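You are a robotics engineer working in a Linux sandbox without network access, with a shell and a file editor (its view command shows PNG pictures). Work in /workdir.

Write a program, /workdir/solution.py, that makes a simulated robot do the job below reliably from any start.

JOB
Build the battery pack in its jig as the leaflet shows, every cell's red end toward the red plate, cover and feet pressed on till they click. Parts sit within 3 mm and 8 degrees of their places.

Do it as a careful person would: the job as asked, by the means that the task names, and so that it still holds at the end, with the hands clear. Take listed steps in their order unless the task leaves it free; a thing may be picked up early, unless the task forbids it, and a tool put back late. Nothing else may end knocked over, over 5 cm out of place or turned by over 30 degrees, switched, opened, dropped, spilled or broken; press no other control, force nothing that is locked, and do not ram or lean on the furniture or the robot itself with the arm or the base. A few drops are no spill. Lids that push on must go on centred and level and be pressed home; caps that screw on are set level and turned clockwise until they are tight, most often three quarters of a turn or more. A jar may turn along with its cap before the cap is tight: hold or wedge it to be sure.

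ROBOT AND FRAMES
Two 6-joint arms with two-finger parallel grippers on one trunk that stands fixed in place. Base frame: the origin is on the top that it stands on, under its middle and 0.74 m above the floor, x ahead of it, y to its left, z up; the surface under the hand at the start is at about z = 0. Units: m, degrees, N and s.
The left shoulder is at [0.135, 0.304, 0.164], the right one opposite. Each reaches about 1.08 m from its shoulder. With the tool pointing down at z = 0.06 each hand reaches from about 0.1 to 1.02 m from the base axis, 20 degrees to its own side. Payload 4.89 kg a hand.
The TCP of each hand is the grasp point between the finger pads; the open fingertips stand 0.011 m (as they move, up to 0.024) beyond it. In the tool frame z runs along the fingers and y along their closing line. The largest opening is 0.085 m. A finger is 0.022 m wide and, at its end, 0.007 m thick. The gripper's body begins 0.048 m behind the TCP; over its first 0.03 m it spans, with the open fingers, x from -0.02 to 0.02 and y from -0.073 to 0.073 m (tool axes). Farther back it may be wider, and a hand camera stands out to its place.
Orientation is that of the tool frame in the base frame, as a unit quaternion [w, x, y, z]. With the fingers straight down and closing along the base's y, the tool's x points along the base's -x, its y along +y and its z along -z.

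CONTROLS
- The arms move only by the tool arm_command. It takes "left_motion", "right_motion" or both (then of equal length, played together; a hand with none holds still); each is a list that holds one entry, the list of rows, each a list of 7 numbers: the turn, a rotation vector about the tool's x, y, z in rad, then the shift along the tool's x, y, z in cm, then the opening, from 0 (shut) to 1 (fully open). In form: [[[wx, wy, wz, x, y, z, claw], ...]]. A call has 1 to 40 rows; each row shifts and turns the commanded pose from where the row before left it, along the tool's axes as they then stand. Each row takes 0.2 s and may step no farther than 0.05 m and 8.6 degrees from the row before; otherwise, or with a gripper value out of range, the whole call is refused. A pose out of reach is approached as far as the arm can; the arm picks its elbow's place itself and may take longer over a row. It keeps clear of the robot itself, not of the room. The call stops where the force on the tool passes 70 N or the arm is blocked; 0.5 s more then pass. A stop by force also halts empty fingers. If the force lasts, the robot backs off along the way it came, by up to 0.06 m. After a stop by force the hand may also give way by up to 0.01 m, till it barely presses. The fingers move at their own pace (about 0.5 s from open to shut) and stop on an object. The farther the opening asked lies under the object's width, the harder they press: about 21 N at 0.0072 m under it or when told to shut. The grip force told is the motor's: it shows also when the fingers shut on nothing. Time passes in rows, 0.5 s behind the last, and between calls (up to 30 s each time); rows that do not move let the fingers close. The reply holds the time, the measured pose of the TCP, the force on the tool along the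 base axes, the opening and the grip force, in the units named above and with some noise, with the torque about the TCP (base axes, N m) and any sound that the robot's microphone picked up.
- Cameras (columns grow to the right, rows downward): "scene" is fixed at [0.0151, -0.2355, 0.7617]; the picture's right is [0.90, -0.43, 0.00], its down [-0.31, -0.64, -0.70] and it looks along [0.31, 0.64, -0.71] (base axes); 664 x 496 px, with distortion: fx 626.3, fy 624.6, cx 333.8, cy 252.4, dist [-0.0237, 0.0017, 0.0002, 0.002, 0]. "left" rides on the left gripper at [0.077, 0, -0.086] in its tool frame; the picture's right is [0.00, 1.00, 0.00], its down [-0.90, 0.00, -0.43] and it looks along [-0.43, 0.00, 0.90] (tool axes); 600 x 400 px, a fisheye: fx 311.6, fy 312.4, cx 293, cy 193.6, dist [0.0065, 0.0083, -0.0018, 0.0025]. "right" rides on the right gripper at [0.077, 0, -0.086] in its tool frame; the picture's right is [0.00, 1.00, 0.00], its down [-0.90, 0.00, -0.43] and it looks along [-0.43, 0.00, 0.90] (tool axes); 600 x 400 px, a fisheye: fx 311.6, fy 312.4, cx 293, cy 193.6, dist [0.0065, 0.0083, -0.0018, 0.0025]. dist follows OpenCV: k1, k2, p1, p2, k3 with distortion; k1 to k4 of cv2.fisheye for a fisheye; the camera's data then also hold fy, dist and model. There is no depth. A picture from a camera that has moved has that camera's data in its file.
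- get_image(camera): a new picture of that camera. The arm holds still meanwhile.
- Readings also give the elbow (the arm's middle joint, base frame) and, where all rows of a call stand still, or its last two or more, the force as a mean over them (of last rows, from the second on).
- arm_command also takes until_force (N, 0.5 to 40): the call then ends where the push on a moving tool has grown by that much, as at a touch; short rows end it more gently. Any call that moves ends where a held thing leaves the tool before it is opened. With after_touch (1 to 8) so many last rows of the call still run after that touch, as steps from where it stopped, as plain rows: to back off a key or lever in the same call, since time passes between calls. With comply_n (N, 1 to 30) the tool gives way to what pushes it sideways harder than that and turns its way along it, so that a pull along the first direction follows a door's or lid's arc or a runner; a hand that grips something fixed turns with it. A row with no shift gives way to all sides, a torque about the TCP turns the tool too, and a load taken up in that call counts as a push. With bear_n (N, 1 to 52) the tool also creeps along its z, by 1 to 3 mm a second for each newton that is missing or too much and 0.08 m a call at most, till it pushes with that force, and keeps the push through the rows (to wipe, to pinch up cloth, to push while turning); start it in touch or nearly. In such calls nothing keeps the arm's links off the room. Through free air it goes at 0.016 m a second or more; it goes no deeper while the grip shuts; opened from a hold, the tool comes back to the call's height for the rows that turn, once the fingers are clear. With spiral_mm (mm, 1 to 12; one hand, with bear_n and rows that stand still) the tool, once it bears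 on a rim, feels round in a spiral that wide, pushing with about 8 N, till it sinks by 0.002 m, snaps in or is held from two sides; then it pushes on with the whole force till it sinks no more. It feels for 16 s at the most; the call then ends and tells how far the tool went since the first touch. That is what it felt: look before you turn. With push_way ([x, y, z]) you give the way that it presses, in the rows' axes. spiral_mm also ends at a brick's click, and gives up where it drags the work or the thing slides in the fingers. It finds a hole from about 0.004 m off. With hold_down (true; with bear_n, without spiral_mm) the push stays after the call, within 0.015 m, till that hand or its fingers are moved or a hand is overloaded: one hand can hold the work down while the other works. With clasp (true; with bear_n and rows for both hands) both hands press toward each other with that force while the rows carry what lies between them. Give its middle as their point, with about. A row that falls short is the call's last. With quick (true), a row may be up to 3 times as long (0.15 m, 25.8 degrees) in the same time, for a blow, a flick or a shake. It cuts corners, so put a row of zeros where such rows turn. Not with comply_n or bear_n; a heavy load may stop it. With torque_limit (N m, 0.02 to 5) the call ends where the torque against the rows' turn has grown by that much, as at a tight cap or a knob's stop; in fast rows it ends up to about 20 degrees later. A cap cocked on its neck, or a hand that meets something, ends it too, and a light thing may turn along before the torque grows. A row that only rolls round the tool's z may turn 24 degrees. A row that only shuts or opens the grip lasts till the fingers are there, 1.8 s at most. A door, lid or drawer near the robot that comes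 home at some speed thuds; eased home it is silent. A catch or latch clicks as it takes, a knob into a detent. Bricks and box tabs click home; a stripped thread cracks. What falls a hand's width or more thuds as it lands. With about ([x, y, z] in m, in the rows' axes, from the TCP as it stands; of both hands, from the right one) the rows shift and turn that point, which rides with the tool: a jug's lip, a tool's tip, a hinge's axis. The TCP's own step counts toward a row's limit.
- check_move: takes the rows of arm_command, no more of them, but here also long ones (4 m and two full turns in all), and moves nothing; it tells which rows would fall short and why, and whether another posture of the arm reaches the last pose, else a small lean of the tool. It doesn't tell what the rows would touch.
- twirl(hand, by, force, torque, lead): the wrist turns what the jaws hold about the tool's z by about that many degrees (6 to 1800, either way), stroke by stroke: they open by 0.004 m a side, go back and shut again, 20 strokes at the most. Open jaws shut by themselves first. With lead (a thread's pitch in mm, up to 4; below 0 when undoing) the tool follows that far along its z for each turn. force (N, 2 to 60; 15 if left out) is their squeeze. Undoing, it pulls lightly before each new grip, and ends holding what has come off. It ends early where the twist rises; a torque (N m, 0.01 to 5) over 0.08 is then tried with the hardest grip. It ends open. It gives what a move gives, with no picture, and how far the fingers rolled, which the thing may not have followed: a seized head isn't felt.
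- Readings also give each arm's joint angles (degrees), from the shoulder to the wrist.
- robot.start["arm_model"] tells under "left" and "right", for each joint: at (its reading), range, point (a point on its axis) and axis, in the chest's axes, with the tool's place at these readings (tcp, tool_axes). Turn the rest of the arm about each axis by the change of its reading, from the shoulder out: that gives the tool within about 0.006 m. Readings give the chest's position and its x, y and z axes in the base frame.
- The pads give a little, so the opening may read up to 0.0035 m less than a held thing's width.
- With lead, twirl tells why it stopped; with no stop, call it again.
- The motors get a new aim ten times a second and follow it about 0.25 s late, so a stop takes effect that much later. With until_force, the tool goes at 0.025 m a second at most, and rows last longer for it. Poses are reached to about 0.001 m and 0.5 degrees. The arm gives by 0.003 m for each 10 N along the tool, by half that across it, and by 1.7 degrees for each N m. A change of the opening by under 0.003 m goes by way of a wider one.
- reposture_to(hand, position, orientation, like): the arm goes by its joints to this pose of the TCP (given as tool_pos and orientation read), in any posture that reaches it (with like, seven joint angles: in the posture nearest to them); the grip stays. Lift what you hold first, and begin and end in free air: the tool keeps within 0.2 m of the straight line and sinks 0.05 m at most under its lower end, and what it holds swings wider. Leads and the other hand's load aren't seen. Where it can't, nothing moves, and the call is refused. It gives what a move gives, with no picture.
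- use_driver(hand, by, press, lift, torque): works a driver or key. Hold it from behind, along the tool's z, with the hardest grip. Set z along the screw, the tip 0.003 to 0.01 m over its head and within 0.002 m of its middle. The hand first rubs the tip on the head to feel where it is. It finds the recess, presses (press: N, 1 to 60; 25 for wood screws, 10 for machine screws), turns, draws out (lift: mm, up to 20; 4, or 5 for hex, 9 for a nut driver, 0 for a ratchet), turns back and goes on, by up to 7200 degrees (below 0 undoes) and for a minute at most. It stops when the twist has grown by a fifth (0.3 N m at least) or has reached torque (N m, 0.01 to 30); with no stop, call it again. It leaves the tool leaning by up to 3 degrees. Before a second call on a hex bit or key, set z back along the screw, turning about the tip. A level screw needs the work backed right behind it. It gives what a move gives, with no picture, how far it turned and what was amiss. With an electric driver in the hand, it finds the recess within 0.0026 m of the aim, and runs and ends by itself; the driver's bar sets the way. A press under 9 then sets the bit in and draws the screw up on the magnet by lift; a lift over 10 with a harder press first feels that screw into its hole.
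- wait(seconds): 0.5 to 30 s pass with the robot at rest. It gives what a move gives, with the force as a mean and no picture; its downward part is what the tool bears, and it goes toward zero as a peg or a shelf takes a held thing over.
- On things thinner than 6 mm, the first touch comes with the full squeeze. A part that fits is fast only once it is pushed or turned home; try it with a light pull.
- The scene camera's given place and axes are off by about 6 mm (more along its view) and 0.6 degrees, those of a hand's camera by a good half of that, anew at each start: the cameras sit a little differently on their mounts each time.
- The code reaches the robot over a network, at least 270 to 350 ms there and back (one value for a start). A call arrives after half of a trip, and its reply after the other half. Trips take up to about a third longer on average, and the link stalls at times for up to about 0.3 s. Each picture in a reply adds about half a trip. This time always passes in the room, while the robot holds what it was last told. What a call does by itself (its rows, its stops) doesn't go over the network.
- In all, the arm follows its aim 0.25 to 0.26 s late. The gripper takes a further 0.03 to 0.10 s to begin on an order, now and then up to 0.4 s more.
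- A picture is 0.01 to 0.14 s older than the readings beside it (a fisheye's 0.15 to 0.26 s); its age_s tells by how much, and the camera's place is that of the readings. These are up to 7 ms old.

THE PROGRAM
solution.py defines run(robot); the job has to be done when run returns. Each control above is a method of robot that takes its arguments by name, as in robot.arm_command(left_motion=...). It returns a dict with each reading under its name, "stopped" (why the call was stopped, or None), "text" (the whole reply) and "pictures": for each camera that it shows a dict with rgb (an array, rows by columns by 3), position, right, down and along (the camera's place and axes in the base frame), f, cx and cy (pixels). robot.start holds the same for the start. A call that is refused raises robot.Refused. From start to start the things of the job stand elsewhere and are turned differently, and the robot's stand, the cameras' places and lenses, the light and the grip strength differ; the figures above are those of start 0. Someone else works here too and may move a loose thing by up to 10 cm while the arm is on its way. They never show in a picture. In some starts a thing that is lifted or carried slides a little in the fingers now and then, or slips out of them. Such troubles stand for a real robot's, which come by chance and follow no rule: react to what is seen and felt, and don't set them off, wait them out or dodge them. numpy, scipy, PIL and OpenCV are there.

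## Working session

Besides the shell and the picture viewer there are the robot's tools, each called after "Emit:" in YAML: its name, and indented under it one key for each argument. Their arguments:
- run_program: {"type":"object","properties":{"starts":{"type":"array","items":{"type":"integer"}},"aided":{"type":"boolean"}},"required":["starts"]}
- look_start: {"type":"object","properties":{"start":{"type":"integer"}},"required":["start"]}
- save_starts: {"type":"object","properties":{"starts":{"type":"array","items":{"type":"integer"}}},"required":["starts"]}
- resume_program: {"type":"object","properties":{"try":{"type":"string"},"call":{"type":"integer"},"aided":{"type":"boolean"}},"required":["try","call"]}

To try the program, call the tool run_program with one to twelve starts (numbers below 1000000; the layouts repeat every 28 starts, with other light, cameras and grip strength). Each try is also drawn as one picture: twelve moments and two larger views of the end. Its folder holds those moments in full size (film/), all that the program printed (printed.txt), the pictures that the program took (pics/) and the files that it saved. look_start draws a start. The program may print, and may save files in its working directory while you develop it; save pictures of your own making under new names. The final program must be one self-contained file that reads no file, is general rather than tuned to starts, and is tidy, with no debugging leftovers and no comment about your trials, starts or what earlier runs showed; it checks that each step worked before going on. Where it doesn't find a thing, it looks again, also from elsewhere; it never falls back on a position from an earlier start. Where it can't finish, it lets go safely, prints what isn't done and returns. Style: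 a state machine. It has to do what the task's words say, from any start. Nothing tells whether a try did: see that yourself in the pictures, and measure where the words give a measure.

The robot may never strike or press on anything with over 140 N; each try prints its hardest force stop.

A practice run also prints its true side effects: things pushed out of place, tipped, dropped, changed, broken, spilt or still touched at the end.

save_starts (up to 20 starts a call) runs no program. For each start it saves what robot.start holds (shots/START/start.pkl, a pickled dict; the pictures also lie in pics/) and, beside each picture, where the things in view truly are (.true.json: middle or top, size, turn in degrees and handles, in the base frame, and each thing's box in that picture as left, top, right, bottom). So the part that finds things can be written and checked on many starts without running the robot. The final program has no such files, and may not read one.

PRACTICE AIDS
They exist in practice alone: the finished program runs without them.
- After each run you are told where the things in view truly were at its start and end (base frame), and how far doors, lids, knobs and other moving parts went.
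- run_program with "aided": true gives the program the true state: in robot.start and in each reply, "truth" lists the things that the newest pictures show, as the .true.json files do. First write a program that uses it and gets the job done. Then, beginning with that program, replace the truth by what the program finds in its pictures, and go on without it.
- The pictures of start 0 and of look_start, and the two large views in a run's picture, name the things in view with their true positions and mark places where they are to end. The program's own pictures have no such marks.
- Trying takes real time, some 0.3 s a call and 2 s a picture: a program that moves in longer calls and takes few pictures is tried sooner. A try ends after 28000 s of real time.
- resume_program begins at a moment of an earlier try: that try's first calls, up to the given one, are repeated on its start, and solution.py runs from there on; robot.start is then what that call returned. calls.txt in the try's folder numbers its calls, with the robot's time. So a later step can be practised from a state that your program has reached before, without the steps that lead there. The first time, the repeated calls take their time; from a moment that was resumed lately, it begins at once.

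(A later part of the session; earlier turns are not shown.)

```bash
cd /workdir; cat src/d_parts.py src/e_planner.py
```

```text
# ---------------------------------------------------------------- the kit
# The jig's frame lies on the bench under the middle of the shell: x toward the channel at the back,
# y toward the black plate. A part's frame lies in its middle, with y along it and z up.

UPRIGHT, ON_SIDE, INVERTED = turn(Y, (0,)), turn(Y, (90, -90)), turn(Y, (180,))
ALONG, ACROSS = (0, 180), (90, 270)
LEANS = tuple(range(-40, 41, 5))
STEEP_LEANS = tuple(range(-50, 51, 10))
SLANTS = (*range(-55, -20, 5), *range(25, 60, 5))


@dataclass(eq=False)
class Pinch:
    """A family of grasps. The fingers close along the part's y turned by an azimuth and lean about that line.

    They come from the top or, for a part that has fallen, from other faces. They reach down by depth and open
    by gap on either hand of middle; offsets shift them along their width, and corner shifts them as they lean.
    """
    azimuths: tuple
    width: float
    depth: float
    leans: tuple = LEANS
    gap: float = 5
    offsets: tuple = (0,)
    corner: float = 0
    cost: float = 0
    faces: np.ndarray = None
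    middle: tuple = (0, 0, 0)

    @property
    def opening(self):
        return (self.width + 2 * self.gap) * MM

    def grips(self, half):
        """The tool's poses in the part's frame, and a cost for each."""
        azimuth, lean, offset = np.array(list(product(self.azimuths, self.leans, self.offsets)), float).T
        sides, rise = (UPRIGHT, 4) if self.faces is None else (self.faces, 11 - self.corner)
        top = abs(sides[0, :3, 2]) @ half
        height = top - (self.depth - rise * abs(np.sin(np.radians(lean)))) * MM
        aside = -self.corner * MM * np.clip(lean / 20, -1, 1)
        tips = shift(height[:, None] * Z + offset[:, None] * MM * turn(Z, azimuth % 180)[:, :3, 0])
        tips = tips @ turn(Z, azimuth) @ turn(Y, lean) @ shift(aside[:, None] * X)
        tools = np.concatenate(sides[:, None] @ tips @ DOWN @ shift(-fingertip(self.width * MM) * Z))
        return shift(np.array(self.middle) * MM) @ tools, np.tile(self.cost + (lean / 20) ** 2 + abs(offset) / 10, len(sides))


@dataclass(eq=False)
class Kind:
    """A sort of part. It shows patches as it stands and flank as it lies, and is spotted by the first of them.

    It stands so high over the bench as delivered, and may be let go from so high over its seat (drop).
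    slack is the error that its seat forgives, in millimetres along and degrees about its axes.
    Where its outline is the same upside down, its colour changes only at the telltale points.
    It is pressed at the first of its thumbs and, if need be, at the others. A round part is solid only in its core.
    """
    name: str
    size: tuple
    patches: list
    pinches: list
    symmetries: np.ndarray
    stands: float
    drop: float
    slack: tuple
    flank: list = ()
    telltale: list = ()
    knobs: tuple = ()
    thumbs: tuple = ((0, 0, 1), (0, -0.55, 1), (0, 0.55, 1))
    core: tuple = (1, 1, 1)
    snaps: bool = False
    least_score: float = 0.5

    def __post_init__(self):
        self.half = np.array(self.size) * MM / 2
        self.box = Boxes.spanning(np.outer(self.size, (-0.5, 0.5)).ravel(), *self.knobs)
        self.swing = np.clip(200 / self.size[1], 1.2, 4)
        self.sliding = looseness(np.eye(4), (1.5, 1.5, 0), (0, 0, self.swing))
        self.rests = np.concatenate([UPRIGHT, ON_SIDE[:0 if not self.flank else 1 if len(self.symmetries) > 1 else 2]])

    def figure(self, pose, eye):
        sight = abs(carry(inverse(pose), eye))
        return self.flank if self.flank and pose[2, 2] < 0.7 and sight[0] > 0.5 * sight[2] else self.patches

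    def underside(self, pose):
        """The height of the part's lowest corner."""
        return self.box.at(pose).corners()[..., 2].min(-1)


def plate(colour):
    frame = [(-1.95, 1.95, -20, 20, 3, 8.3), (-1.95, 1.95, -20, -17.3, -7, 8.3), (-1.95, 1.95, 17.3, 20, -7, 8.3)]
    return Kind(f'{colour} plate', (5.3, 40, 18.5), [Patch(colour, span) for span in frame],
                [Pinch(ACROSS, 5.3, 9, gap=6, offsets=(0, -5, 5)), Pinch(ALONG, 40, 8, gap=3.5, cost=4),
                 Pinch(ALONG, 40, 7.2, SLANTS, 2.5, corner=-6, cost=6),
                 Pinch(ALONG, 40, 5, STEEP_LEANS, 4, faces=ON_SIDE),
                 Pinch(ACROSS, 18.5, 5, STEEP_LEANS, 3.5, (0, -8, 8, -14, 14), corner=11, cost=2, faces=ON_SIDE)],
                turn(Z, ALONG), stands=4, drop=8, slack=(0.5, 0.5, 1, 1, 1, 0.7),
                flank=[Patch(colour, (-2.2, 2.2, -17.3, 17.3, -1.9, 4.1), 'window'),
                       Patch(colour, (-0.9, 0.9, -19.8, 19.8, -9.2, 9.2))])


PLATES = {colour: plate(colour) for colour in ('black', 'red', 'yellow', 'blue')}
FUSE = Kind('fuse', (4.2, 24, 17.6), [Patch('white', (-2.05, 2.05, -12.05, 12.05, 8.5, 8.5))],
            [Pinch(ACROSS, 4.2, 8.5, gap=6), Pinch(ACROSS, 4.2, 6, gap=6, cost=3),
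             Pinch(ALONG, 24, 5, gap=4, offsets=(0, -7, 7), corner=4, cost=9),
             Pinch(ALONG, 24, 4, STEEP_LEANS, 4, (0, -4, 4), corner=11, faces=ON_SIDE),
             Pinch(ALONG, 24, 4, (0,), 4, (-12, 12), faces=ON_SIDE),
             Pinch(ACROSS, 17.6, 4, STEEP_LEANS, 3.5, (0, -6, 6), corner=11, cost=2, faces=ON_SIDE)],
            turn(Z, ALONG), stands=4, drop=9, slack=(0.5, 0.6, 1, 1, 1, 1), least_score=0.6,
            flank=[Patch('white', (-2.05, 2.05, -12.05, 12.05, -8.8, 8.8), 'face')],
            telltale=list(product((2,), (-10.3, -9.3, 9.3, 10.3), (-6.8, -5.5, -4.2))))
BOARD = Kind('board', (4, 130, 16.5),
             [Patch('white', (-2.15, 2.15, 19.7, 49.6, 14, 14)), Patch('green', (-0.6, 0.6, -65, 65, -4, 8.25))],
             [Pinch(ACROSS, 4, 8.5, gap=6, offsets=(-16, -22)),
              Pinch(ACROSS, 16.5, 4, LEANS[::2], 4, (6, -4, -20, -48), faces=ON_SIDE),
              Pinch(ALONG, 30, 4, SLANTS, 4, corner=11, cost=3, faces=ON_SIDE, middle=(0, 34.65, 12.5))],
             UPRIGHT, stands=4, drop=9, slack=(0.5, 0.5, 1, 0.6, 1, 0.3), knobs=((-2.2, 2.2, 19.7, 49.6, 8, 15),),
             thumbs=((0, -0.3, 1), (0, -0.75, 1), (0, 0.53, 1.8)),
             flank=[Patch('white', (-2, 2, 19.7, 49.6, 8.3, 14.2)), Patch('green', (-0.6, 0.6, -65, 65, -8.2, 8.2))])
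CELL = Kind('cell', (18.4, 65, 18.4),
            [Patch('teal', (-8.9, 8.9, -22.1, 32.6, -8.9, 8.9), 'sleeve'),
             Patch('red', (-8.9, 8.9, -31.4, -22.1, -8.9, 8.9), 'sleeve')],
            [Pinch(ALONG, 65, 7, LEANS[2:-2], corner=4), Pinch(ALONG, 65, 12, SLANTS, corner=4, cost=4),
             *(Pinch(ACROSS, 18.4, depth, LEANS[2:-2], 3, (0, -10, 10, -20, 20), cost=20 - depth) for depth in (12, 7)),
             Pinch(ACROSS, 18.4, 12, SLANTS, 3, (0, -15, 15), cost=13)],
            UPRIGHT, stands=4, drop=12, slack=(0.8, 0.25, 1, 1, 2, 0.7), core=(0.7, 1, 0.7))
COVER = Kind('cover', (59, 236, 13.6),
             [Patch('white', (-23.3, 11, -75.3, 55, 6.2, 6.2)), Patch('black', (18.35, 24.35, 53.8, 85.8, 6.2, 6.2)),
              Patch('white', (15.25, 27.45, 50.65, 88.95, 6.2, 6.2))],
             [Pinch(ACROSS, 59, 10, LEANS[3:-3], gap, (0, -15, 15, -30, 30), cost=6 - gap) for gap in (6, 2.5)],
             UPRIGHT, stands=0, drop=0, slack=(0.5, 0.5, 1, 0.5, 1, 0.25), snaps=True)
FOOT = Kind('foot', (13, 13, 11), [Patch('black', (-6.35, 6.35, -6.35, 6.35, -5.5, 3.6), 'disc')],
            [Pinch(tuple(range(0, 360, 20)), 13, 6.5, LEANS[::2], corner=7),
             Pinch(ALONG, 13, 12.5, STEEP_LEANS, 4, corner=5, faces=ON_SIDE),
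             Pinch(ALONG, 13, 9.5, STEEP_LEANS, 4, corner=5, faces=INVERTED)],
            turn(Z, range(0, 360, 40)), stands=0, drop=1, slack=(0.5, 0.5, 1, 2, 2, 5), snaps=True,
            flank=[Patch('black', (-6.3, 6.3, -6.3, 6.3, -5.2, 5.2), 'disc')],
            telltale=list(product((0,), (-5.9, -5.4, 5.4, 5.9), (4.4, 4.9))), thumbs=((0, 0, 1),),
            core=(0.7, 0.7, 1), least_score=0.6)

FLOOR, LEDGE, LIP = 8.5, 16.3, 21
ROWS, BAYS = (7.3, -14.3), (72.8, 0, -72.8)
MARKS = [(np.array([row, bay + along, FLOOR]) * MM, along < 0) for row in ROWS for bay in BAYS for along in (-25.4, 25.4)]
JIG_PLATE = Boxes.spanning((-41, 41, -133, 133, 0, 6))
SHELL = JIG_PLATE + Boxes.spanning((-36, 36, -129, -100, 0, 12), (-36, 36, 100, 129, 0, 12), (-29.5, 29.5, -118, 118, 0, LEDGE),
                                   (-26.3, -24, -115, 115, 0, LIP), (24, 26.3, -115, 115, 0, LIP),
                                   (-26.3, 26.3, -115, -112.5, 0, LIP), (-26.3, 26.3, 112.5, 115, 0, LIP),
                                   (-4.5, -2.5, -106, 106, 0, 17.5), (17, 18.7, -113, 113, 0, 18.5))
# Round the jig: the bench's top, the stretches of it where parts lie and where cells may roll, the wall and the leaflet.
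TOP = Boxes.spanning((-900, 900, -900, 900, -100, -1))
BENCH = (-0.2, 0.35), (-0.205, 0.333)
WHOLE_BENCH = (-0.34, 0.35), (-0.36, 0.333)
ROOM = (Boxes.spanning((-900, 900, 331, 600, -100, 1500))
        + Boxes.spanning((0, 100, -900, 272, 0, 283)).at(shift([0.288, 0, 0]) @ turn(Y, 19.3)))


@dataclass(eq=False)
class Part:
    kind: Kind
    pose: np.ndarray
    fallen: bool = False

    @property
    def box(self):
        return self.kind.box.at(self.pose)

    @property
    def core(self):
        return Boxes(self.pose[None], self.kind.half[None] * self.kind.core)

    def apart(self, other):
        return norm(self.pose[:3, 3] - other.pose[:3, 3])


@dataclass(eq=False)
class Seat:
    """Where a part belongs, in the jig's frame; rim is the height at which it begins to be guided."""
    name: str
    kind: Kind
    pose: np.ndarray
    rim: float
    part: Part = None
    presses: int = 0


def seats():
    """The places in the leaflet's order."""
    def seat(name, kind, x, y, rim, yaw=0, floor=FLOOR):
        return Seat(name, kind, shift([x * MM, y * MM, floor * MM + kind.half[2]]) @ turn(Z, yaw), rim * MM)

    slots = {'black': 109.2, 'red': -109.2, 'yellow': -36.4, 'blue': 36.4}
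    places = [seat(f'{colour} plate', PLATES[colour], -3.5, y, LIP, yaw=90) for colour, y in slots.items()]
    places += [seat('board', BOARD, 21.3, 34.45, LIP), seat('fuse', FUSE, 21.3, -68.65, LIP)]
    places += [seat(f'{name} cell {i + 1}', CELL, row, bay, 27)
               for name, row in zip(('back', 'front'), ROWS) for i, bay in enumerate(BAYS)]
    places += [seat('cover', COVER, 0, 0, 32, floor=LEDGE)]
    top = LEDGE + COVER.size[2]
    return places + [seat(f'foot {i + 1}', FOOT, -7.65, y, top + 3, floor=top) for i, y in enumerate((98, -98))]


# ---------------------------------------------------------------- finding things


def spot_jig(picture):
    """The jig's rough pose in a wide picture, and how well the picture agrees."""
    step, reach = 2 * MM, 0.14
    x, y = abs(sheet(np.eye(4), (-reach, reach + 1e-6), (-reach, reach + 1e-6), 0, step)[..., :2] / MM).transpose(2, 0, 1)
    shell = (x < 30) & (y < 118)
    brackets = (x < 36) & (y < 125) & (x > 14) & (y > 102) & ~shell
    plate = (x < 41) & (y < 133) & ~shell & ~brackets
    points = sheet(np.eye(4), (-0.1, 0.8), (-0.5, 1.0), 0.012, step)
    rgb, shown = picture.colours(points), picture.frames(points)
    orange, black = (np.float32(likeness(rgb, colour) * shown) for colour in ('orange', 'black'))
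    best = (0.0, np.eye(4))
    for yaw in range(-90, 90, 2):
        spin = cv2.getRotationMatrix2D(((len(x) - 1) / 2,) * 2, yaw, 1)
        corners, body = (cv2.warpAffine(np.float32(mask), spin, x.shape)
                         for mask in (brackets / brackets.sum(), shell / shell.sum() - plate / plate.sum()))
        score = np.sqrt(cv2.filter2D(orange, -1, corners).clip(0) * cv2.filter2D(black, -1, body).clip(0))
        place = points[np.unravel_index(score.argmax(), score.shape)] * (1, 1, 0)
        best = max(best, (float(score.max()), shift(place) @ turn(Z, yaw)), key=lambda found: found[0])
    return best[1], best[0]


def find_marks(picture, jig, reach):
    """The plus and minus marks on the shell's floor: (mark, pixel) for each that is clearly seen."""
    step, found = 0.2 * MM, []
    x, y = abs(np.mgrid[-30:31, -30:31] * step)
    minus = (x < MM) & (y < 4.5 * MM)
    for mark, is_plus in MARKS:
        centre = carry(jig, mark)
        slant = carry(inverse(jig), picture.eye) - mark
        behind_rib = slant[1] * (1 if is_plus else -1) < -0.5 * slant[2]
        if behind_rib or not picture.shows(carry(jig, mark + Boxes.SIGNS * (5 * MM, 5 * MM, 0))).all():
            continue
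        extent = (30 + round(reach / step)) * step
        points = sheet(jig @ shift(mark), (-extent, extent + 1e-6), (-extent, extent + 1e-6), 0, step)
        paint = np.float32(picture.colours(points) @ ((1, -0.5, -0.5) if is_plus else (0, 0.5, 0.5)))
        shape = cv2.GaussianBlur(np.float32(minus | minus.T if is_plus else minus), (0, 0),
                                 0.7 * picture.pixel_size(centre) / step)
        match = cv2.matchTemplate(paint, shape, cv2.TM_CCOEFF_NORMED)
        i, j = np.unravel_index(match.argmax(), match.shape)
        if match[i, j] > 0.8 and 0 < min(i, j) and max(i, j) < len(match) - 1:
            fine = [(a - c) / (2 * (a - 2 * b + c)) for a, b, c in (match[i - 1:i + 2, j], match[i, j - 1:j + 2])]
            found.append((mark, picture.pixels(points[i + 30, j + 30] + jig[:3, :2] @ fine * step)))
    return found


def adjust(jig, pictures, reach, cameras=()):
    """Fits the jig's pose, and the mounts of the given cameras, to the marks in the pictures.

    Returns the pose, the number of marks found and their median miss in pixels.
    """
    sightings = [(picture, *map(np.array, zip(*marks))) for picture in pictures
                 if (marks := find_marks(picture, jig, reach))]
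    if not sightings:
        return jig, 0, np.inf
    mounts = [camera.mount for camera in cameras]
    scale = np.r_[[reach] * 2, 0.02, np.tile([4 * MM] * 3 + [0.008] * 3, len(cameras))]

    def placed(guess):
        guess = guess * scale
        for camera, mount, step in zip(cameras, mounts, guess[3:].reshape(-1, 6)):
            camera.mount = mount @ twist(step)
        return nudge(jig, [guess[0], guess[1], 0, 0, 0, guess[2]])

    def misses(guess):
        pose = placed(guess)
        return np.concatenate([(picture.pixels(carry(pose, marks)) - pixels).ravel()
                               for picture, marks, pixels in sightings] + [0.2 * guess])

    best = least_squares(misses, 0 * scale, loss='soft_l1', f_scale=0.3).x
    errors = misses(best)[:-len(best)]
    return placed(best), len(errors) // 2, float(np.median(abs(errors)))


def spot(kind, rest, supports, pictures, jig, stretch, taken, most):
    """Rough poses, the likeliest first, of a part that lies as rest on a support of one of the heights.

    Places within the boxes that are taken are passed over.
    """
    key = kind.figure(rest, Z)[0]
    half = (abs(rest[:3, :3]) @ key.half)[:2]
    step = np.clip(half.min() / 2, MM, 2.5 * MM)
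    reach = int(norm(half) / step) + 4
    around = np.mgrid[-reach:reach + 1, -reach:reach + 1].transpose(1, 2, 0) * step
    yaws, stencils = np.arange(0, 180, 2 * kind.swing), []
< truncated lines 286-310 >
...f right_way_up(kind, pose, pictures):
    """The pose of a part on its side, or that pose end for end, whichever its telltale points speak for."""
    def change(way, picture):
        points = np.array(kind.telltale) * MM * (np.sign(carry(inverse(way), picture.eye)[0]), 1, 1)
        telling, plain = np.log(picture.colours(carry(way, [points, points * (1, 0.4, 1)])))
        return abs(telling - plain).mean()

    return max(pose, pose @ turn(X, 180), key=lambda way: sum(change(way, picture) for picture in pictures))

# ---------------------------------------------------------------- planning

HOVER = 0.04
LONGEST_DROP = 8
# Where the arms must not go: too far back, too far to the right, and into the robot's pedestal and mast.
BOUNDS = Boxes.spanning((-900, -450, -1500, 1500, -100, 1500), (-900, 1500, -1500, -750, -100, 1500),
                        (-150, 65, -60, 60, -100, 130), (-150, 25, -25, 25, 0, 900))


def crowding(room):
    """The cost of having little room left."""
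    return np.where(room > -0.003, (np.clip(0.025 - room, 0, None) / 0.01) ** 2, np.inf)


def cheapest(costs, most):
    """The indices of so many of the lowest finite costs."""
    order = np.argsort(costs, None)[:most]
    return zip(*np.unravel_index(order[np.isfinite(costs.ravel()[order])], costs.shape))


@dataclass
class Hold:
    """How an arm holds a part: grip is the tool's pose in the part's frame. It is let go by drop over target."""
    arm: Arm
    pinch: Pinch
    grip: np.ndarray
    cost: float
    target: np.ndarray = None
    drop: float = 0

    def hand(self):
        """The room that the hand takes, in the part's frame, as it comes, shuts, opens and goes."""
        opened = hand_boxes(self.pinch.opening)
        return (opened + opened.at(shift(-0.015 * Z)) + hand_boxes(self.pinch.width * MM)).at(self.grip)


class Planner:
    """Keeps the arms clear of each other, of themselves, of the wall and of the leaflet."""

    def __init__(self, arms):
        self.arms, self.mishaps = arms, {arm: [] for arm in arms}
        self.clear_height = 0.045
        leftmost = max(np.max(arm.linkage.links(arm.joints, WIDEST), (0, 1))[1] for arm in arms)
        self.room = BOUNDS + Boxes.spanning((-900, 900, leftmost / MM + 80, 1500, -100, 1500),
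                                            (520, 900, -900, 900, -100, 270))

    def furnish(self, jig):
        self.room = BOUNDS + ROOM.at(jig)

    def other(self, arm):
        return self.arms[1 - self.arms.index(arm)]

    def margin(self, arm, joints, opening, their_joints=None, hands_meet=False):
        """The least room left anywhere, in metres. The other arm is parked unless its joints are given."""
        linkage, guards, other = arm.linkage, Linkage.GUARDS, self.other(arm)
        spare = linkage.travel_left(joints)
        valid = spare > -0.02
        a, b = linkage.links(joints[valid], opening)
        i, j = Linkage.OWN_PAIRS
        own = capsule_gaps((a[:, i], b[:, i], guards[i]), (a[:, j], b[:, j], guards[j])).min(-1)
        theirs = np.broadcast_to(PARKED[other.side] if their_joints is None else their_joints, joints.shape)
        between = capsule_gaps((a[:, :, None], b[:, :, None], guards[:, None]),
                               (*other.linkage.links(theirs[valid][:, None], other.opening), guards))
        between[:, Linkage.HAND:, Linkage.HAND:] += hands_meet
        points = a[:, :, None] + (b - a)[:, :, None] * np.linspace(0, 1, 4)[:, None]
        room = (self.room.distance(points).min(-1) - Linkage.RADII).min(-1) - 0.004
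        heights = points[..., 2].min(-1) - Linkage.RADII
        bench = np.minimum(heights[:, Linkage.SHOULDER:Linkage.HAND].min(-1) - 0.03,
                           heights[:, Linkage.HAND:Linkage.FINGERS].min(-1) - 0.012)
        spare[valid] = np.min([spare[valid], own, between.min((-1, -2)), room, bench], 0)
        return np.nan_to_num(spare, nan=-1)

    def awkwardness(self, arm, stages, opening, steepest=56):
        """The cost of each tool pose of stages[0], which is reached by way of the other stages."""
        tools = stages[0]
        slant = np.degrees(np.arccos(np.clip(-tools[..., 2, 2], -1, 1)))
        costs, fine = np.full(slant.shape, np.inf), slant < steepest
        room = self.margin(arm, arm.linkage.joints(np.stack(stages)[:, fine]), opening).min(0)
        costs[fine] = (slant[fine] / 30) ** 2 + crowding(room)
        for mishap in self.mishaps[arm]:
            apart = np.hypot(norm((tools - mishap)[..., :3, 3]) / 0.015, norm(norm((tools - mishap)[..., :3, :3])) / 0.6)
            costs += np.where(apart < 0.15, np.inf, 6 * np.exp(-apart ** 2))
        return costs

    def lifted(self, arm, tools, height, opening):
        """The tools so much higher: straight up or, where that is cramped, back along the fingers."""
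        up = raised(tools, height)
        back = tools @ shift(height / np.minimum(tools[..., 2, 2:3], -0.5) * Z)
        rooms = [self.margin(arm, arm.linkage.joints(poses), opening) for poses in (up, back)]
        return np.where((rooms[0] < np.minimum(rooms[1] - MM, 12 * MM))[:, None, None], back, up)

    # -- ways through the air

    def routes(self, arm, goal):
        """Free ways to the goal joints, the shortest first, each as tool poses a row apart."""
        start, other = arm.linkage.joints(arm.aim), self.other(arm)
        start = arm.joints if np.isnan(start).any() else start
        opening = max(arm.opening, arm.width)
        body = hand_boxes(opening)
        corners = (body if arm.load is None else body + arm.load).corners()
        solid = self.room if other.load is None else self.room + other.load.at(other.pose)

        def rooms(joints):
            tools = arm.linkage.tool(joints)
            points = corners @ np.swapaxes(tools[:, :3, :3], 1, 2) + tools[:, None, :3, 3]
            return np.stack([self.margin(arm, joints, opening, other.joints),
                             points[..., 2].min(-1) - self.clear_height + 0.014, solid.distance(points).min(-1)], -1)

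        ends = np.array([start, goal])
        allowed = rooms(ends) - 0.003

        def free(a, b):
            joints = np.linspace(a, b, int(abs(b - a).max() / 3) + 3)
            away = abs(joints[:, None] - ends).max(-1)[..., None] * 0.0003
            return (rooms(joints) >= np.minimum((allowed + away).min(1), 0.012)).all()

        for stops in self.detours(arm, start, goal):
            stops = [start, *stops, goal]
            if all(free(a, b) for a, b in zip(stops, stops[1:])):
                yield [pose for a, b in zip(stops, stops[1:]) for pose in self.steps(arm, a, b)]

    def detours(self, arm, start, goal):
        """Lists of joint poses to pass on the way, the shortest first."""
        yield []
        linkage, random = arm.linkage, np.random.default_rng(0)
        ends = linkage.tool(np.array([start, goal]))
        for height in (0.03, 0.08, 0.15):
            above = linkage.joints(raised(ends, height))
            if not np.isnan(above).any():
                yield list(above)
        blend = random.uniform(0, 1, (600, 2, 6))
        stops = start + (goal - start) * np.sort(blend, 1)
        stops += random.normal(size=blend.shape) * (12, 12, 18, 15, 12, 10) * random.uniform(0.2, 2, (600, 1, 1))
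        stops[::2, 1] = stops[::2, 0]
        stops = stops[(self.margin(arm, stops, WIDEST, self.other(arm).joints) > 0.012).all(-1)]
        length = norm(stops[:, 0] - start) + norm(stops[:, 1] - stops[:, 0]) + norm(goal - stops[:, 1])
        yield from stops[np.argsort(length)[:120]]

    @staticmethod
    def steps(arm, start, goal):
        for rows in count(1):
            poses = arm.linkage.tool(np.linspace(start, goal, rows + 1))
            moves = untwist(inverse(poses[:-1]) @ poses[1:])
            if norm(moves[:, :3]).max() < 0.04 and norm(moves[:, 3:]).max() < np.radians(7.5):
                return list(poses[1:])

    # -- poses to look and to press from

    def viewpoints(self, arm, target, distance, unlike):
        """Tool poses that put the target before the camera, from other sides than the pictures in unlike."""
        yaw, pitch, roll = np.array(list(product(range(0, 360, 15), (-25, -12, 0, 12, 25), (-25, -12, 0, 12, 25)))).T
        poses = shift(target) @ turn(Z, yaw) @ turn(Y, -pitch) @ turn(X, roll) @ DOWN
        sight = np.array([-np.sin(0.3), 0, np.cos(0.3)])
        poses = poses @ shift(-sight * distance - CAMERA)
        joints, sights = arm.linkage.joints(poses), poses[:, :3, :3] @ sight
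        fine = self.margin(arm, joints, WIDEST) > 0.015
        fine &= hand_boxes(WIDEST).at(poses).corners()[..., 2].min(-1) > self.clear_height
        costs = np.degrees(np.arccos(-sights[:, 2])) / 10 + abs(joints - arm.joints).max(-1) / 60
        for picture in unlike:
            costs += 4 * (poses[:, :3, 1] @ picture.pose[:3, 0] > 0.4)
            costs += 3 * np.exp(-(norm(sights - unit(target - picture.eye)) / 0.3) ** 2)
        return [poses[index] for index in cheapest(np.where(fine, costs, np.inf), 4)]

    def touches(self, arm, point, things):
        """Tool poses that rest the shut fingertips on the point, the handiest first."""
        yaw, lean = np.array(list(product(range(0, 360, 15), range(-40, 41, 10)))).T
        poses = shift(point) @ turn(Z, yaw) @ turn(Y, lean) @ shift(-0.011 * np.sign(lean)[:, None] * X)
        poses = poses @ DOWN @ shift(-fingertip(0) * Z)
        costs = self.awkwardness(arm, [poses, raised(poses, 0.025)], 0) + (lean / 17) ** 2
        costs += abs(arm.linkage.joints(poses) - arm.joints).max(-1) / 60
        fine = hand_boxes(0).at(poses).gap(things) > 0.7 * MM
        return [poses[index] for index in cheapest(np.where(fine, costs, np.inf), 4)]

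    # -- ways to hold a part

    def picks(self, arm, pinch, part, things):
        """The pinch's grips, and what it costs to take the part up with each."""
        grips, costs = pinch.grips(part.kind.half)
        if pinch.faces is not None and (part.pose @ pinch.faces)[:, 2, 2].max() < 0.7:
            return grips[:0], costs[:0]
        tools = part.pose @ grips
        lifted = self.lifted(arm, tools, max(self.clear_height - part.kind.underside(part.pose), 0.02), pinch.opening)
        costs = costs + self.awkwardness(arm, [tools, tools @ shift(-HOVER * Z), lifted], pinch.opening)
        grips, costs, tools = (values[np.isfinite(costs)] for values in (grips, costs, tools))
        fine = hand_boxes(pinch.opening).at(tools).gap(things) > MM
        return grips[fine], costs[fine]

    def placings(self, arm, pinch, grips, costs, part, targets, things, most_drop):
        """Holds, with these grips, that put the part on one of the targets and touch no things."""
        tools = targets[:, None] @ grips
        lifted = raised(tools, self.clear_height - part.kind.underside(targets)[:, None])
        costs = costs + self.awkwardness(arm, [tools, lifted], pinch.opening)
        costs += np.nan_to_num(abs(arm.linkage.joints(tools) - arm.linkage.joints(part.pose @ grips)).max(-1)) / 300
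        hand = hand_boxes((pinch.width + 4) * MM) + hand_boxes(pinch.width * MM)
        drops = np.arange(0, most_drop + 0.1, 0.5) * MM
        for t, g in cheapest(costs, 40):
            fits = hand.at(raised(tools[t, g], drops)).gap(things) > 0.7 * MM
            if fits.any():
                drop = drops[fits.argmax()]
                yield Hold(arm, pinch, grips[g], costs[t, g] + drop / (4 * MM), targets[t], drop)

    def carries(self, part, targets, things, most_drop):
        """The holds with which one arm takes the part to one of the targets, best first."""
        holds = []
        for pinch, arm in product(part.kind.pinches, self.arms):
            if all(hold.cost > pinch.cost for hold in holds):
                holds += self.placings(arm, pinch, *self.picks(arm, pinch, part, things), part, targets, things, most_drop)
        return sorted(holds, key=lambda hold: hold.cost)

    def handy(self, kind, places):
        """Those of the places in which the part stands upright, or lies so that an arm could stand it up."""
        fine = places[:, 2, 2] > 0.5
        for pinch, arm in product([pinch for pinch in kind.pinches if pinch.faces is ON_SIDE], self.arms):
            grips = pinch.grips(kind.half)[0]
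            tools = places[~fine, None] @ grips[grips[:, 2, 2] < -0.6]
            fine[~fine] = np.isfinite(self.awkwardness(arm, [tools, tools @ shift(-HOVER * Z)], pinch.opening)).any(-1)
        return places[fine]

    def relay(self, part, targets, things):
        """Two holds, if there are any: one takes the part up and hands it to the other, which puts it on a target."""
        kind, pairs = part.kind, []
        for giver, taker in (self.arms, self.arms[::-1]):
            gives = [Hold(giver, pinch, grip, cost) for pinch in kind.pinches
                     for grip, cost in zip(*self.picks(giver, pinch, part, things))]
            takes = [hold for pinch in kind.pinches if pinch.faces is None for hold in
                     self.placings(taker, pinch, *pinch.grips(kind.half), part, targets, things, kind.drop)]
            pairs += product(*(sorted(holds, key=lambda hold: hold.cost)[:30] for holds in (gives, takes)))
        pairs.sort(key=lambda pair: pair[0].cost + pair[1].cost)
        for give, take in islice((pair for pair in pairs if pair[0].hand().gap(pair[1].hand()) > 1.5 * MM), 8):
            give.target = self.meeting(part, give, take)
            if give.target is not None:
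                return [give, take]
        return []

    def meeting(self, part, give, take):
        """A pose of the part, low over the bench, at which both arms can hold it."""
        middle = Rotation.align_vectors(Z[None], -(give.grip + take.grip)[None, :3, 2])[0].as_rotvec()
        draws = np.random.default_rng(0).uniform((0.25, 0, 0.06, 0, -12, -12), (0.45, 0.35, 0.1, 360, 12, 12), (1000, 6))
        poses = shift(draws[:, :3]) @ turn(Z, draws[:, 3]) @ turn(X, draws[:, 4]) @ turn(Y, draws[:, 5])
        poses = poses @ twist(np.r_[0, 0, 0, middle])
        giving, taking, coming = (hold.arm.linkage.joints(poses @ hold.grip @ shift(-back * Z))
                                  for hold, back in ((give, 0), (take, 0), (take, 1.5 * HOVER)))
        room = np.min([self.margin(give.arm, giving, give.pinch.opening, taking, hands_meet=True),
                       self.margin(take.arm, taking, take.pinch.opening, giving, hands_meet=True),
                       self.margin(take.arm, coming, take.pinch.opening, giving)], 0)
        costs = crowding(room - 0.01) + norm(draws[:, :3] - part.pose[:3, 3]) / 0.1 + draws[:, 2] / 0.03
        costs += self.awkwardness(give.arm, [poses @ give.grip], give.pinch.opening, 65)
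        costs += self.awkwardness(take.arm, [poses @ take.grip], take.pinch.opening, 65)
        costs[part.kind.underside(poses) < self.clear_height] = np.inf
        return next((poses[index] for index in cheapest(costs, 1)), None)
```

```bash
cd /workdir; cat src/f_bench.py
```

```text
# ---------------------------------------------------------------- what is on the bench

# The kinds that are hardest to mistake come first, so that their places are ruled out for the others.
KINDS = (CELL, COVER, PLATES['red'], PLATES['yellow'], PLATES['blue'], BOARD, FUSE, PLATES['black'], FOOT)
# The heights, in millimetres, at which a fallen part is looked for.
SUPPORTS = (0, 4, 8, 12, 16, 21, 26, 30)


def levelled(pose):
    """The pose turned, by as little as it takes, until one of its axes is upright."""
    axis = max((*pose[:3, :3].T, *-pose[:3, :3].T), key=lambda axis: axis[2])
    return nudge(pose, np.r_[0, 0, 0, unit(np.cross(axis, Z)) * np.arccos(min(axis[2], 1))])


class Bench:
    """The jig, the loose parts and the seats, as far as they have been seen.

    upset holds the kinds of which one may have fallen; hints are places that need another look;
    phantoms are finds that did not hold up, and count against the next find in the same place.
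    """
    CELL_SIZE = 4 * MM

    def __init__(self):
        self.jig, self.bare = None, 0
        self.parts, self.hints, self.phantoms, self.upset = [], [], [], set()
        self.seats = seats()

    def loose(self, kind):
        return [part for part in self.parts if part.kind is kind]

    def missing(self, kind):
        return max(sum(seat.kind is kind and seat.part is None for seat in self.seats) - len(self.loose(kind)), 0)

    def targets(self, kind):
        """The poses in which a part would fill the next seat of its kind."""
        return next(self.jig @ seat.pose @ kind.symmetries for seat in self.seats if seat.kind is kind and seat.part is None)

    def neighbours(self, part):
        """The loose parts that may be in the way of the fingers, the nearest first."""
        gaps = {other: other.box.gap(part.box) for other in self.parts if other is not part}
        return [other for other in sorted(gaps, key=gaps.get) if gaps[other] < 0.025]

    def stretch(self, *kinds):
        """Where to look for parts of these kinds."""
        return WHOLE_BENCH if CELL in kinds and CELL in self.upset else BENCH

    def forget(self, part):
        self.parts = [other for other in self.parts if other is not part]
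        self.upset.add(part.kind)

    def fill(self, seat, part):
        self.forget(part)
        seat.part = Part(seat.kind, self.jig @ seat.pose)
        self.upset, self.phantoms = set(filter(self.missing, self.upset)), []

    def others(self, but):
        """The parts, loose or seated, but one."""
        return [part for part in self.parts + [seat.part for seat in self.seats if seat.part] if part is not but]

    def things(self, but=None, fixed=TOP + SHELL):
        """Boxes round everything that the fingers must not touch."""
        return sum((part.box for part in self.others(but)), fixed.at(self.jig))

    def occupant(self, seat):
        """A loose part that has come to lie in or just over the seat."""
        for part in self.loose(seat.kind):
            for pose in self.jig @ seat.pose @ seat.kind.symmetries:
                off = difference(part.pose, pose)
                if norm(off[:2]) < 4 * MM and off[2] < 10 * MM and norm(off[3:]) < np.radians(22):
                    return part
        return None

    def clearings(self, part):
        """Poses in which the part would rest on the bare bench with room all round, upright or on its side."""
        points = sheet(self.jig, *BENCH, 0, self.CELL_SIZE)
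        room = cv2.distanceTransform(np.pad(np.uint8(self.bare > 0.5), 1), cv2.DIST_L2, 3)[1:-1, 1:-1] * self.CELL_SIZE
        room = np.minimum(room, self.things(part, ROOM + SHELL).distance(points))
        places, start = [], part.pose[:3, 3]
        for point in sorted(points[room > part.kind.half.max() + 0.018], key=lambda point: norm(point - start)):
            if all(norm(point - place) > 0.035 + 0.2 * norm(point - start) for place in places):
                places.append(point)
        lying = shift(-start) @ levelled(part.pose)
        rests = [UPRIGHT[0], *(ON_SIDE if lying[2, 2] < -0.5 else [lying] if lying[2, 2] < 0.5 else [])]
        return [np.array([shift(place - part.kind.underside(rest) * Z) @ turn(Z, yaw) @ rest
                          for place in places for yaw in range(0, 360, 30)]).reshape(-1, 4, 4) for rest in rests]

    def measure(self, part, pictures):
        """Fits the part to the pictures that show it best. From 0 to 1, how well they agree; None if too few do."""
        kind, blind = part.kind, self.things(but=part)
        key = kind.figure(part.pose, part.pose[:3, 3] + Z)[0].box.at(part.pose).corners()
        views = [picture for picture in pictures if picture.shows(key).mean() > 0.7]
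        views = sorted(views, key=lambda picture: picture.pixel_size(part.pose[:3, 3]))[:4]
        if len(views) < 2:
            return None
        if part.fallen:
            levers = np.sqrt(dot(kind.half, kind.half) - kind.half ** 2)
            match = fit(kind, part.pose, views, looseness(part.pose, (2, 2, 2), np.degrees(3 * MM / levers)), blind)
            level = levelled(match.pose)
            support = min((0, kind.stands * MM), key=lambda height: abs(height - kind.underside(level)))
            if abs(support - kind.underside(level)) < 2.5 * MM:
                lying = fit(kind, raised(level, support - kind.underside(level)), views, kind.sliding, blind)
                match = lying if lying.found > match.found - 0.06 else match
        else:
            match = fit(kind, part.pose, views, kind.sliding, blind)
        part.pose = match.pose
        if kind.telltale and abs(part.pose[2, 2]) < 0.5:
            part.pose = right_way_up(kind, part.pose, views)
        return match.found * np.median([tint(kind, part.pose, view) for view in views])

    def looks_seated(self, seat, part, pictures):
        """Whether the part shows in its seat. The black plate only shows if it has toppled, by its bright window."""
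        kind, pose = seat.kind, self.jig @ seat.pose
        if kind is PLATES['black']:
            points = sheet(pose, (-9 * MM, 5 * MM), (-16 * MM, 16 * MM), 7 * MM, MM)
            note('  blackness', mosaic(pictures, points, kind.patches[0].likeness)[0].mean())
            return mosaic(pictures, points, kind.patches[0].likeness)[0].mean() > 0.65
        match = fit(kind, pose, pictures, looseness(pose, (1, 1, 1), (2, 2, 2)), self.things(but=part))
        note('  seated', (difference(match.pose, pose) * 1000).round(1), round(match.seen, 2), round(match.found, 2))
        return match.found > 0.68 and match.seen > 0.3 and norm(difference(match.pose, pose)[:3]) < 2.5 * MM

    def possible(self, part):
        """Whether the part would lie clear of the jig and of the known parts or, if it fell, at most rest on them."""
        if part.fallen:
            return part.core.gap(sum((other.core for other in self.others(part)), (TOP + JIG_PLATE).at(self.jig))) > -2.5 * MM
        return part.box.gap(self.things(part, SHELL)) > 2 * MM

    def candidates(self, kind, pictures):
        for rest, fallen in [(UPRIGHT[0], False)] + [(rest, True) for rest in kind.rests if kind in self.upset]:
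            key = kind.figure(rest, Z)[0]
            like_shell = key.colour == 'black' and key.shape != 'window'
            taken = self.things(fixed=ROOM + (SHELL if like_shell else JIG_PLATE))
            supports = SUPPORTS if fallen else [kind.stands]
            for pose in spot(kind, rest, supports, pictures, self.jig, self.stretch(kind), taken, self.missing(kind) + 4):
                yield Part(kind, pose, fallen)
                if kind in self.upset and not fallen:
                    yield Part(kind, pose, fallen=True)

    def survey(self, pictures, caution):
        """Follows or forgets the loose parts that the pictures contradict, and adds the missing ones that they show.

        A fallen part has to score higher by caution.
        """
        self.hints = []
        share, worth = mosaic(pictures, sheet(self.jig, *BENCH, 0, self.CELL_SIZE), bareness)
        self.bare = np.where(worth > 0.05, share, self.bare)
        for part in list(self.parts):
            before, score = Part(part.kind, part.pose), self.measure(part, pictures)
            if score is None or score < 0.75 or part.apart(before) < 2.5 * MM:
                part.pose = before.pose
            if score is not None and score < 0.3:
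                self.forget(part)
        for kind in filter(self.missing, KINDS):
            scores = {part: self.credit(part, pictures) for part in self.candidates(kind, pictures)}
            best = max(filter(self.possible, scores), key=scores.get, default=None)
            if best and kind in PLATES.values() and abs(best.pose[2, 2]) < 0.7:
                window = shift(kind.flank[0].centre)
                twin = Part(kind, best.pose @ window @ turn(X, 180) @ inverse(window), fallen=True)
                scores[twin] = self.credit(twin, pictures)
            if kind in self.upset: note('   cand', kind.name, [(round(s, 2), (p.pose[:3, 3] * 1000).round().astype(int).tolist(), round(float(p.pose[2, 2]), 1), int(self.possible(p))) for p, s in sorted(scores.items(), key=lambda x: -x[1])[:3]])
            for part in sorted(scores, key=lambda part: -scores[part]):
                if self.missing(kind) and self.possible(part):
                    if scores[part] > kind.least_score + caution * part.fallen:
                        self.parts.append(part)
                    elif scores[part] > 0.35:
                        self.hints.append(part.pose[:3, 3])

    def credit(self, part, pictures):
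        """How far a find is to be believed; one that too few pictures show is just worth another look."""
        score = self.measure(part, pictures)
        doubts = sum(phantom.kind is part.kind and phantom.apart(part) < 8 * MM for phantom in self.phantoms)
        return 0.4 if score is None else float(score) - 0.03 * part.fallen - 0.08 * doubts
```

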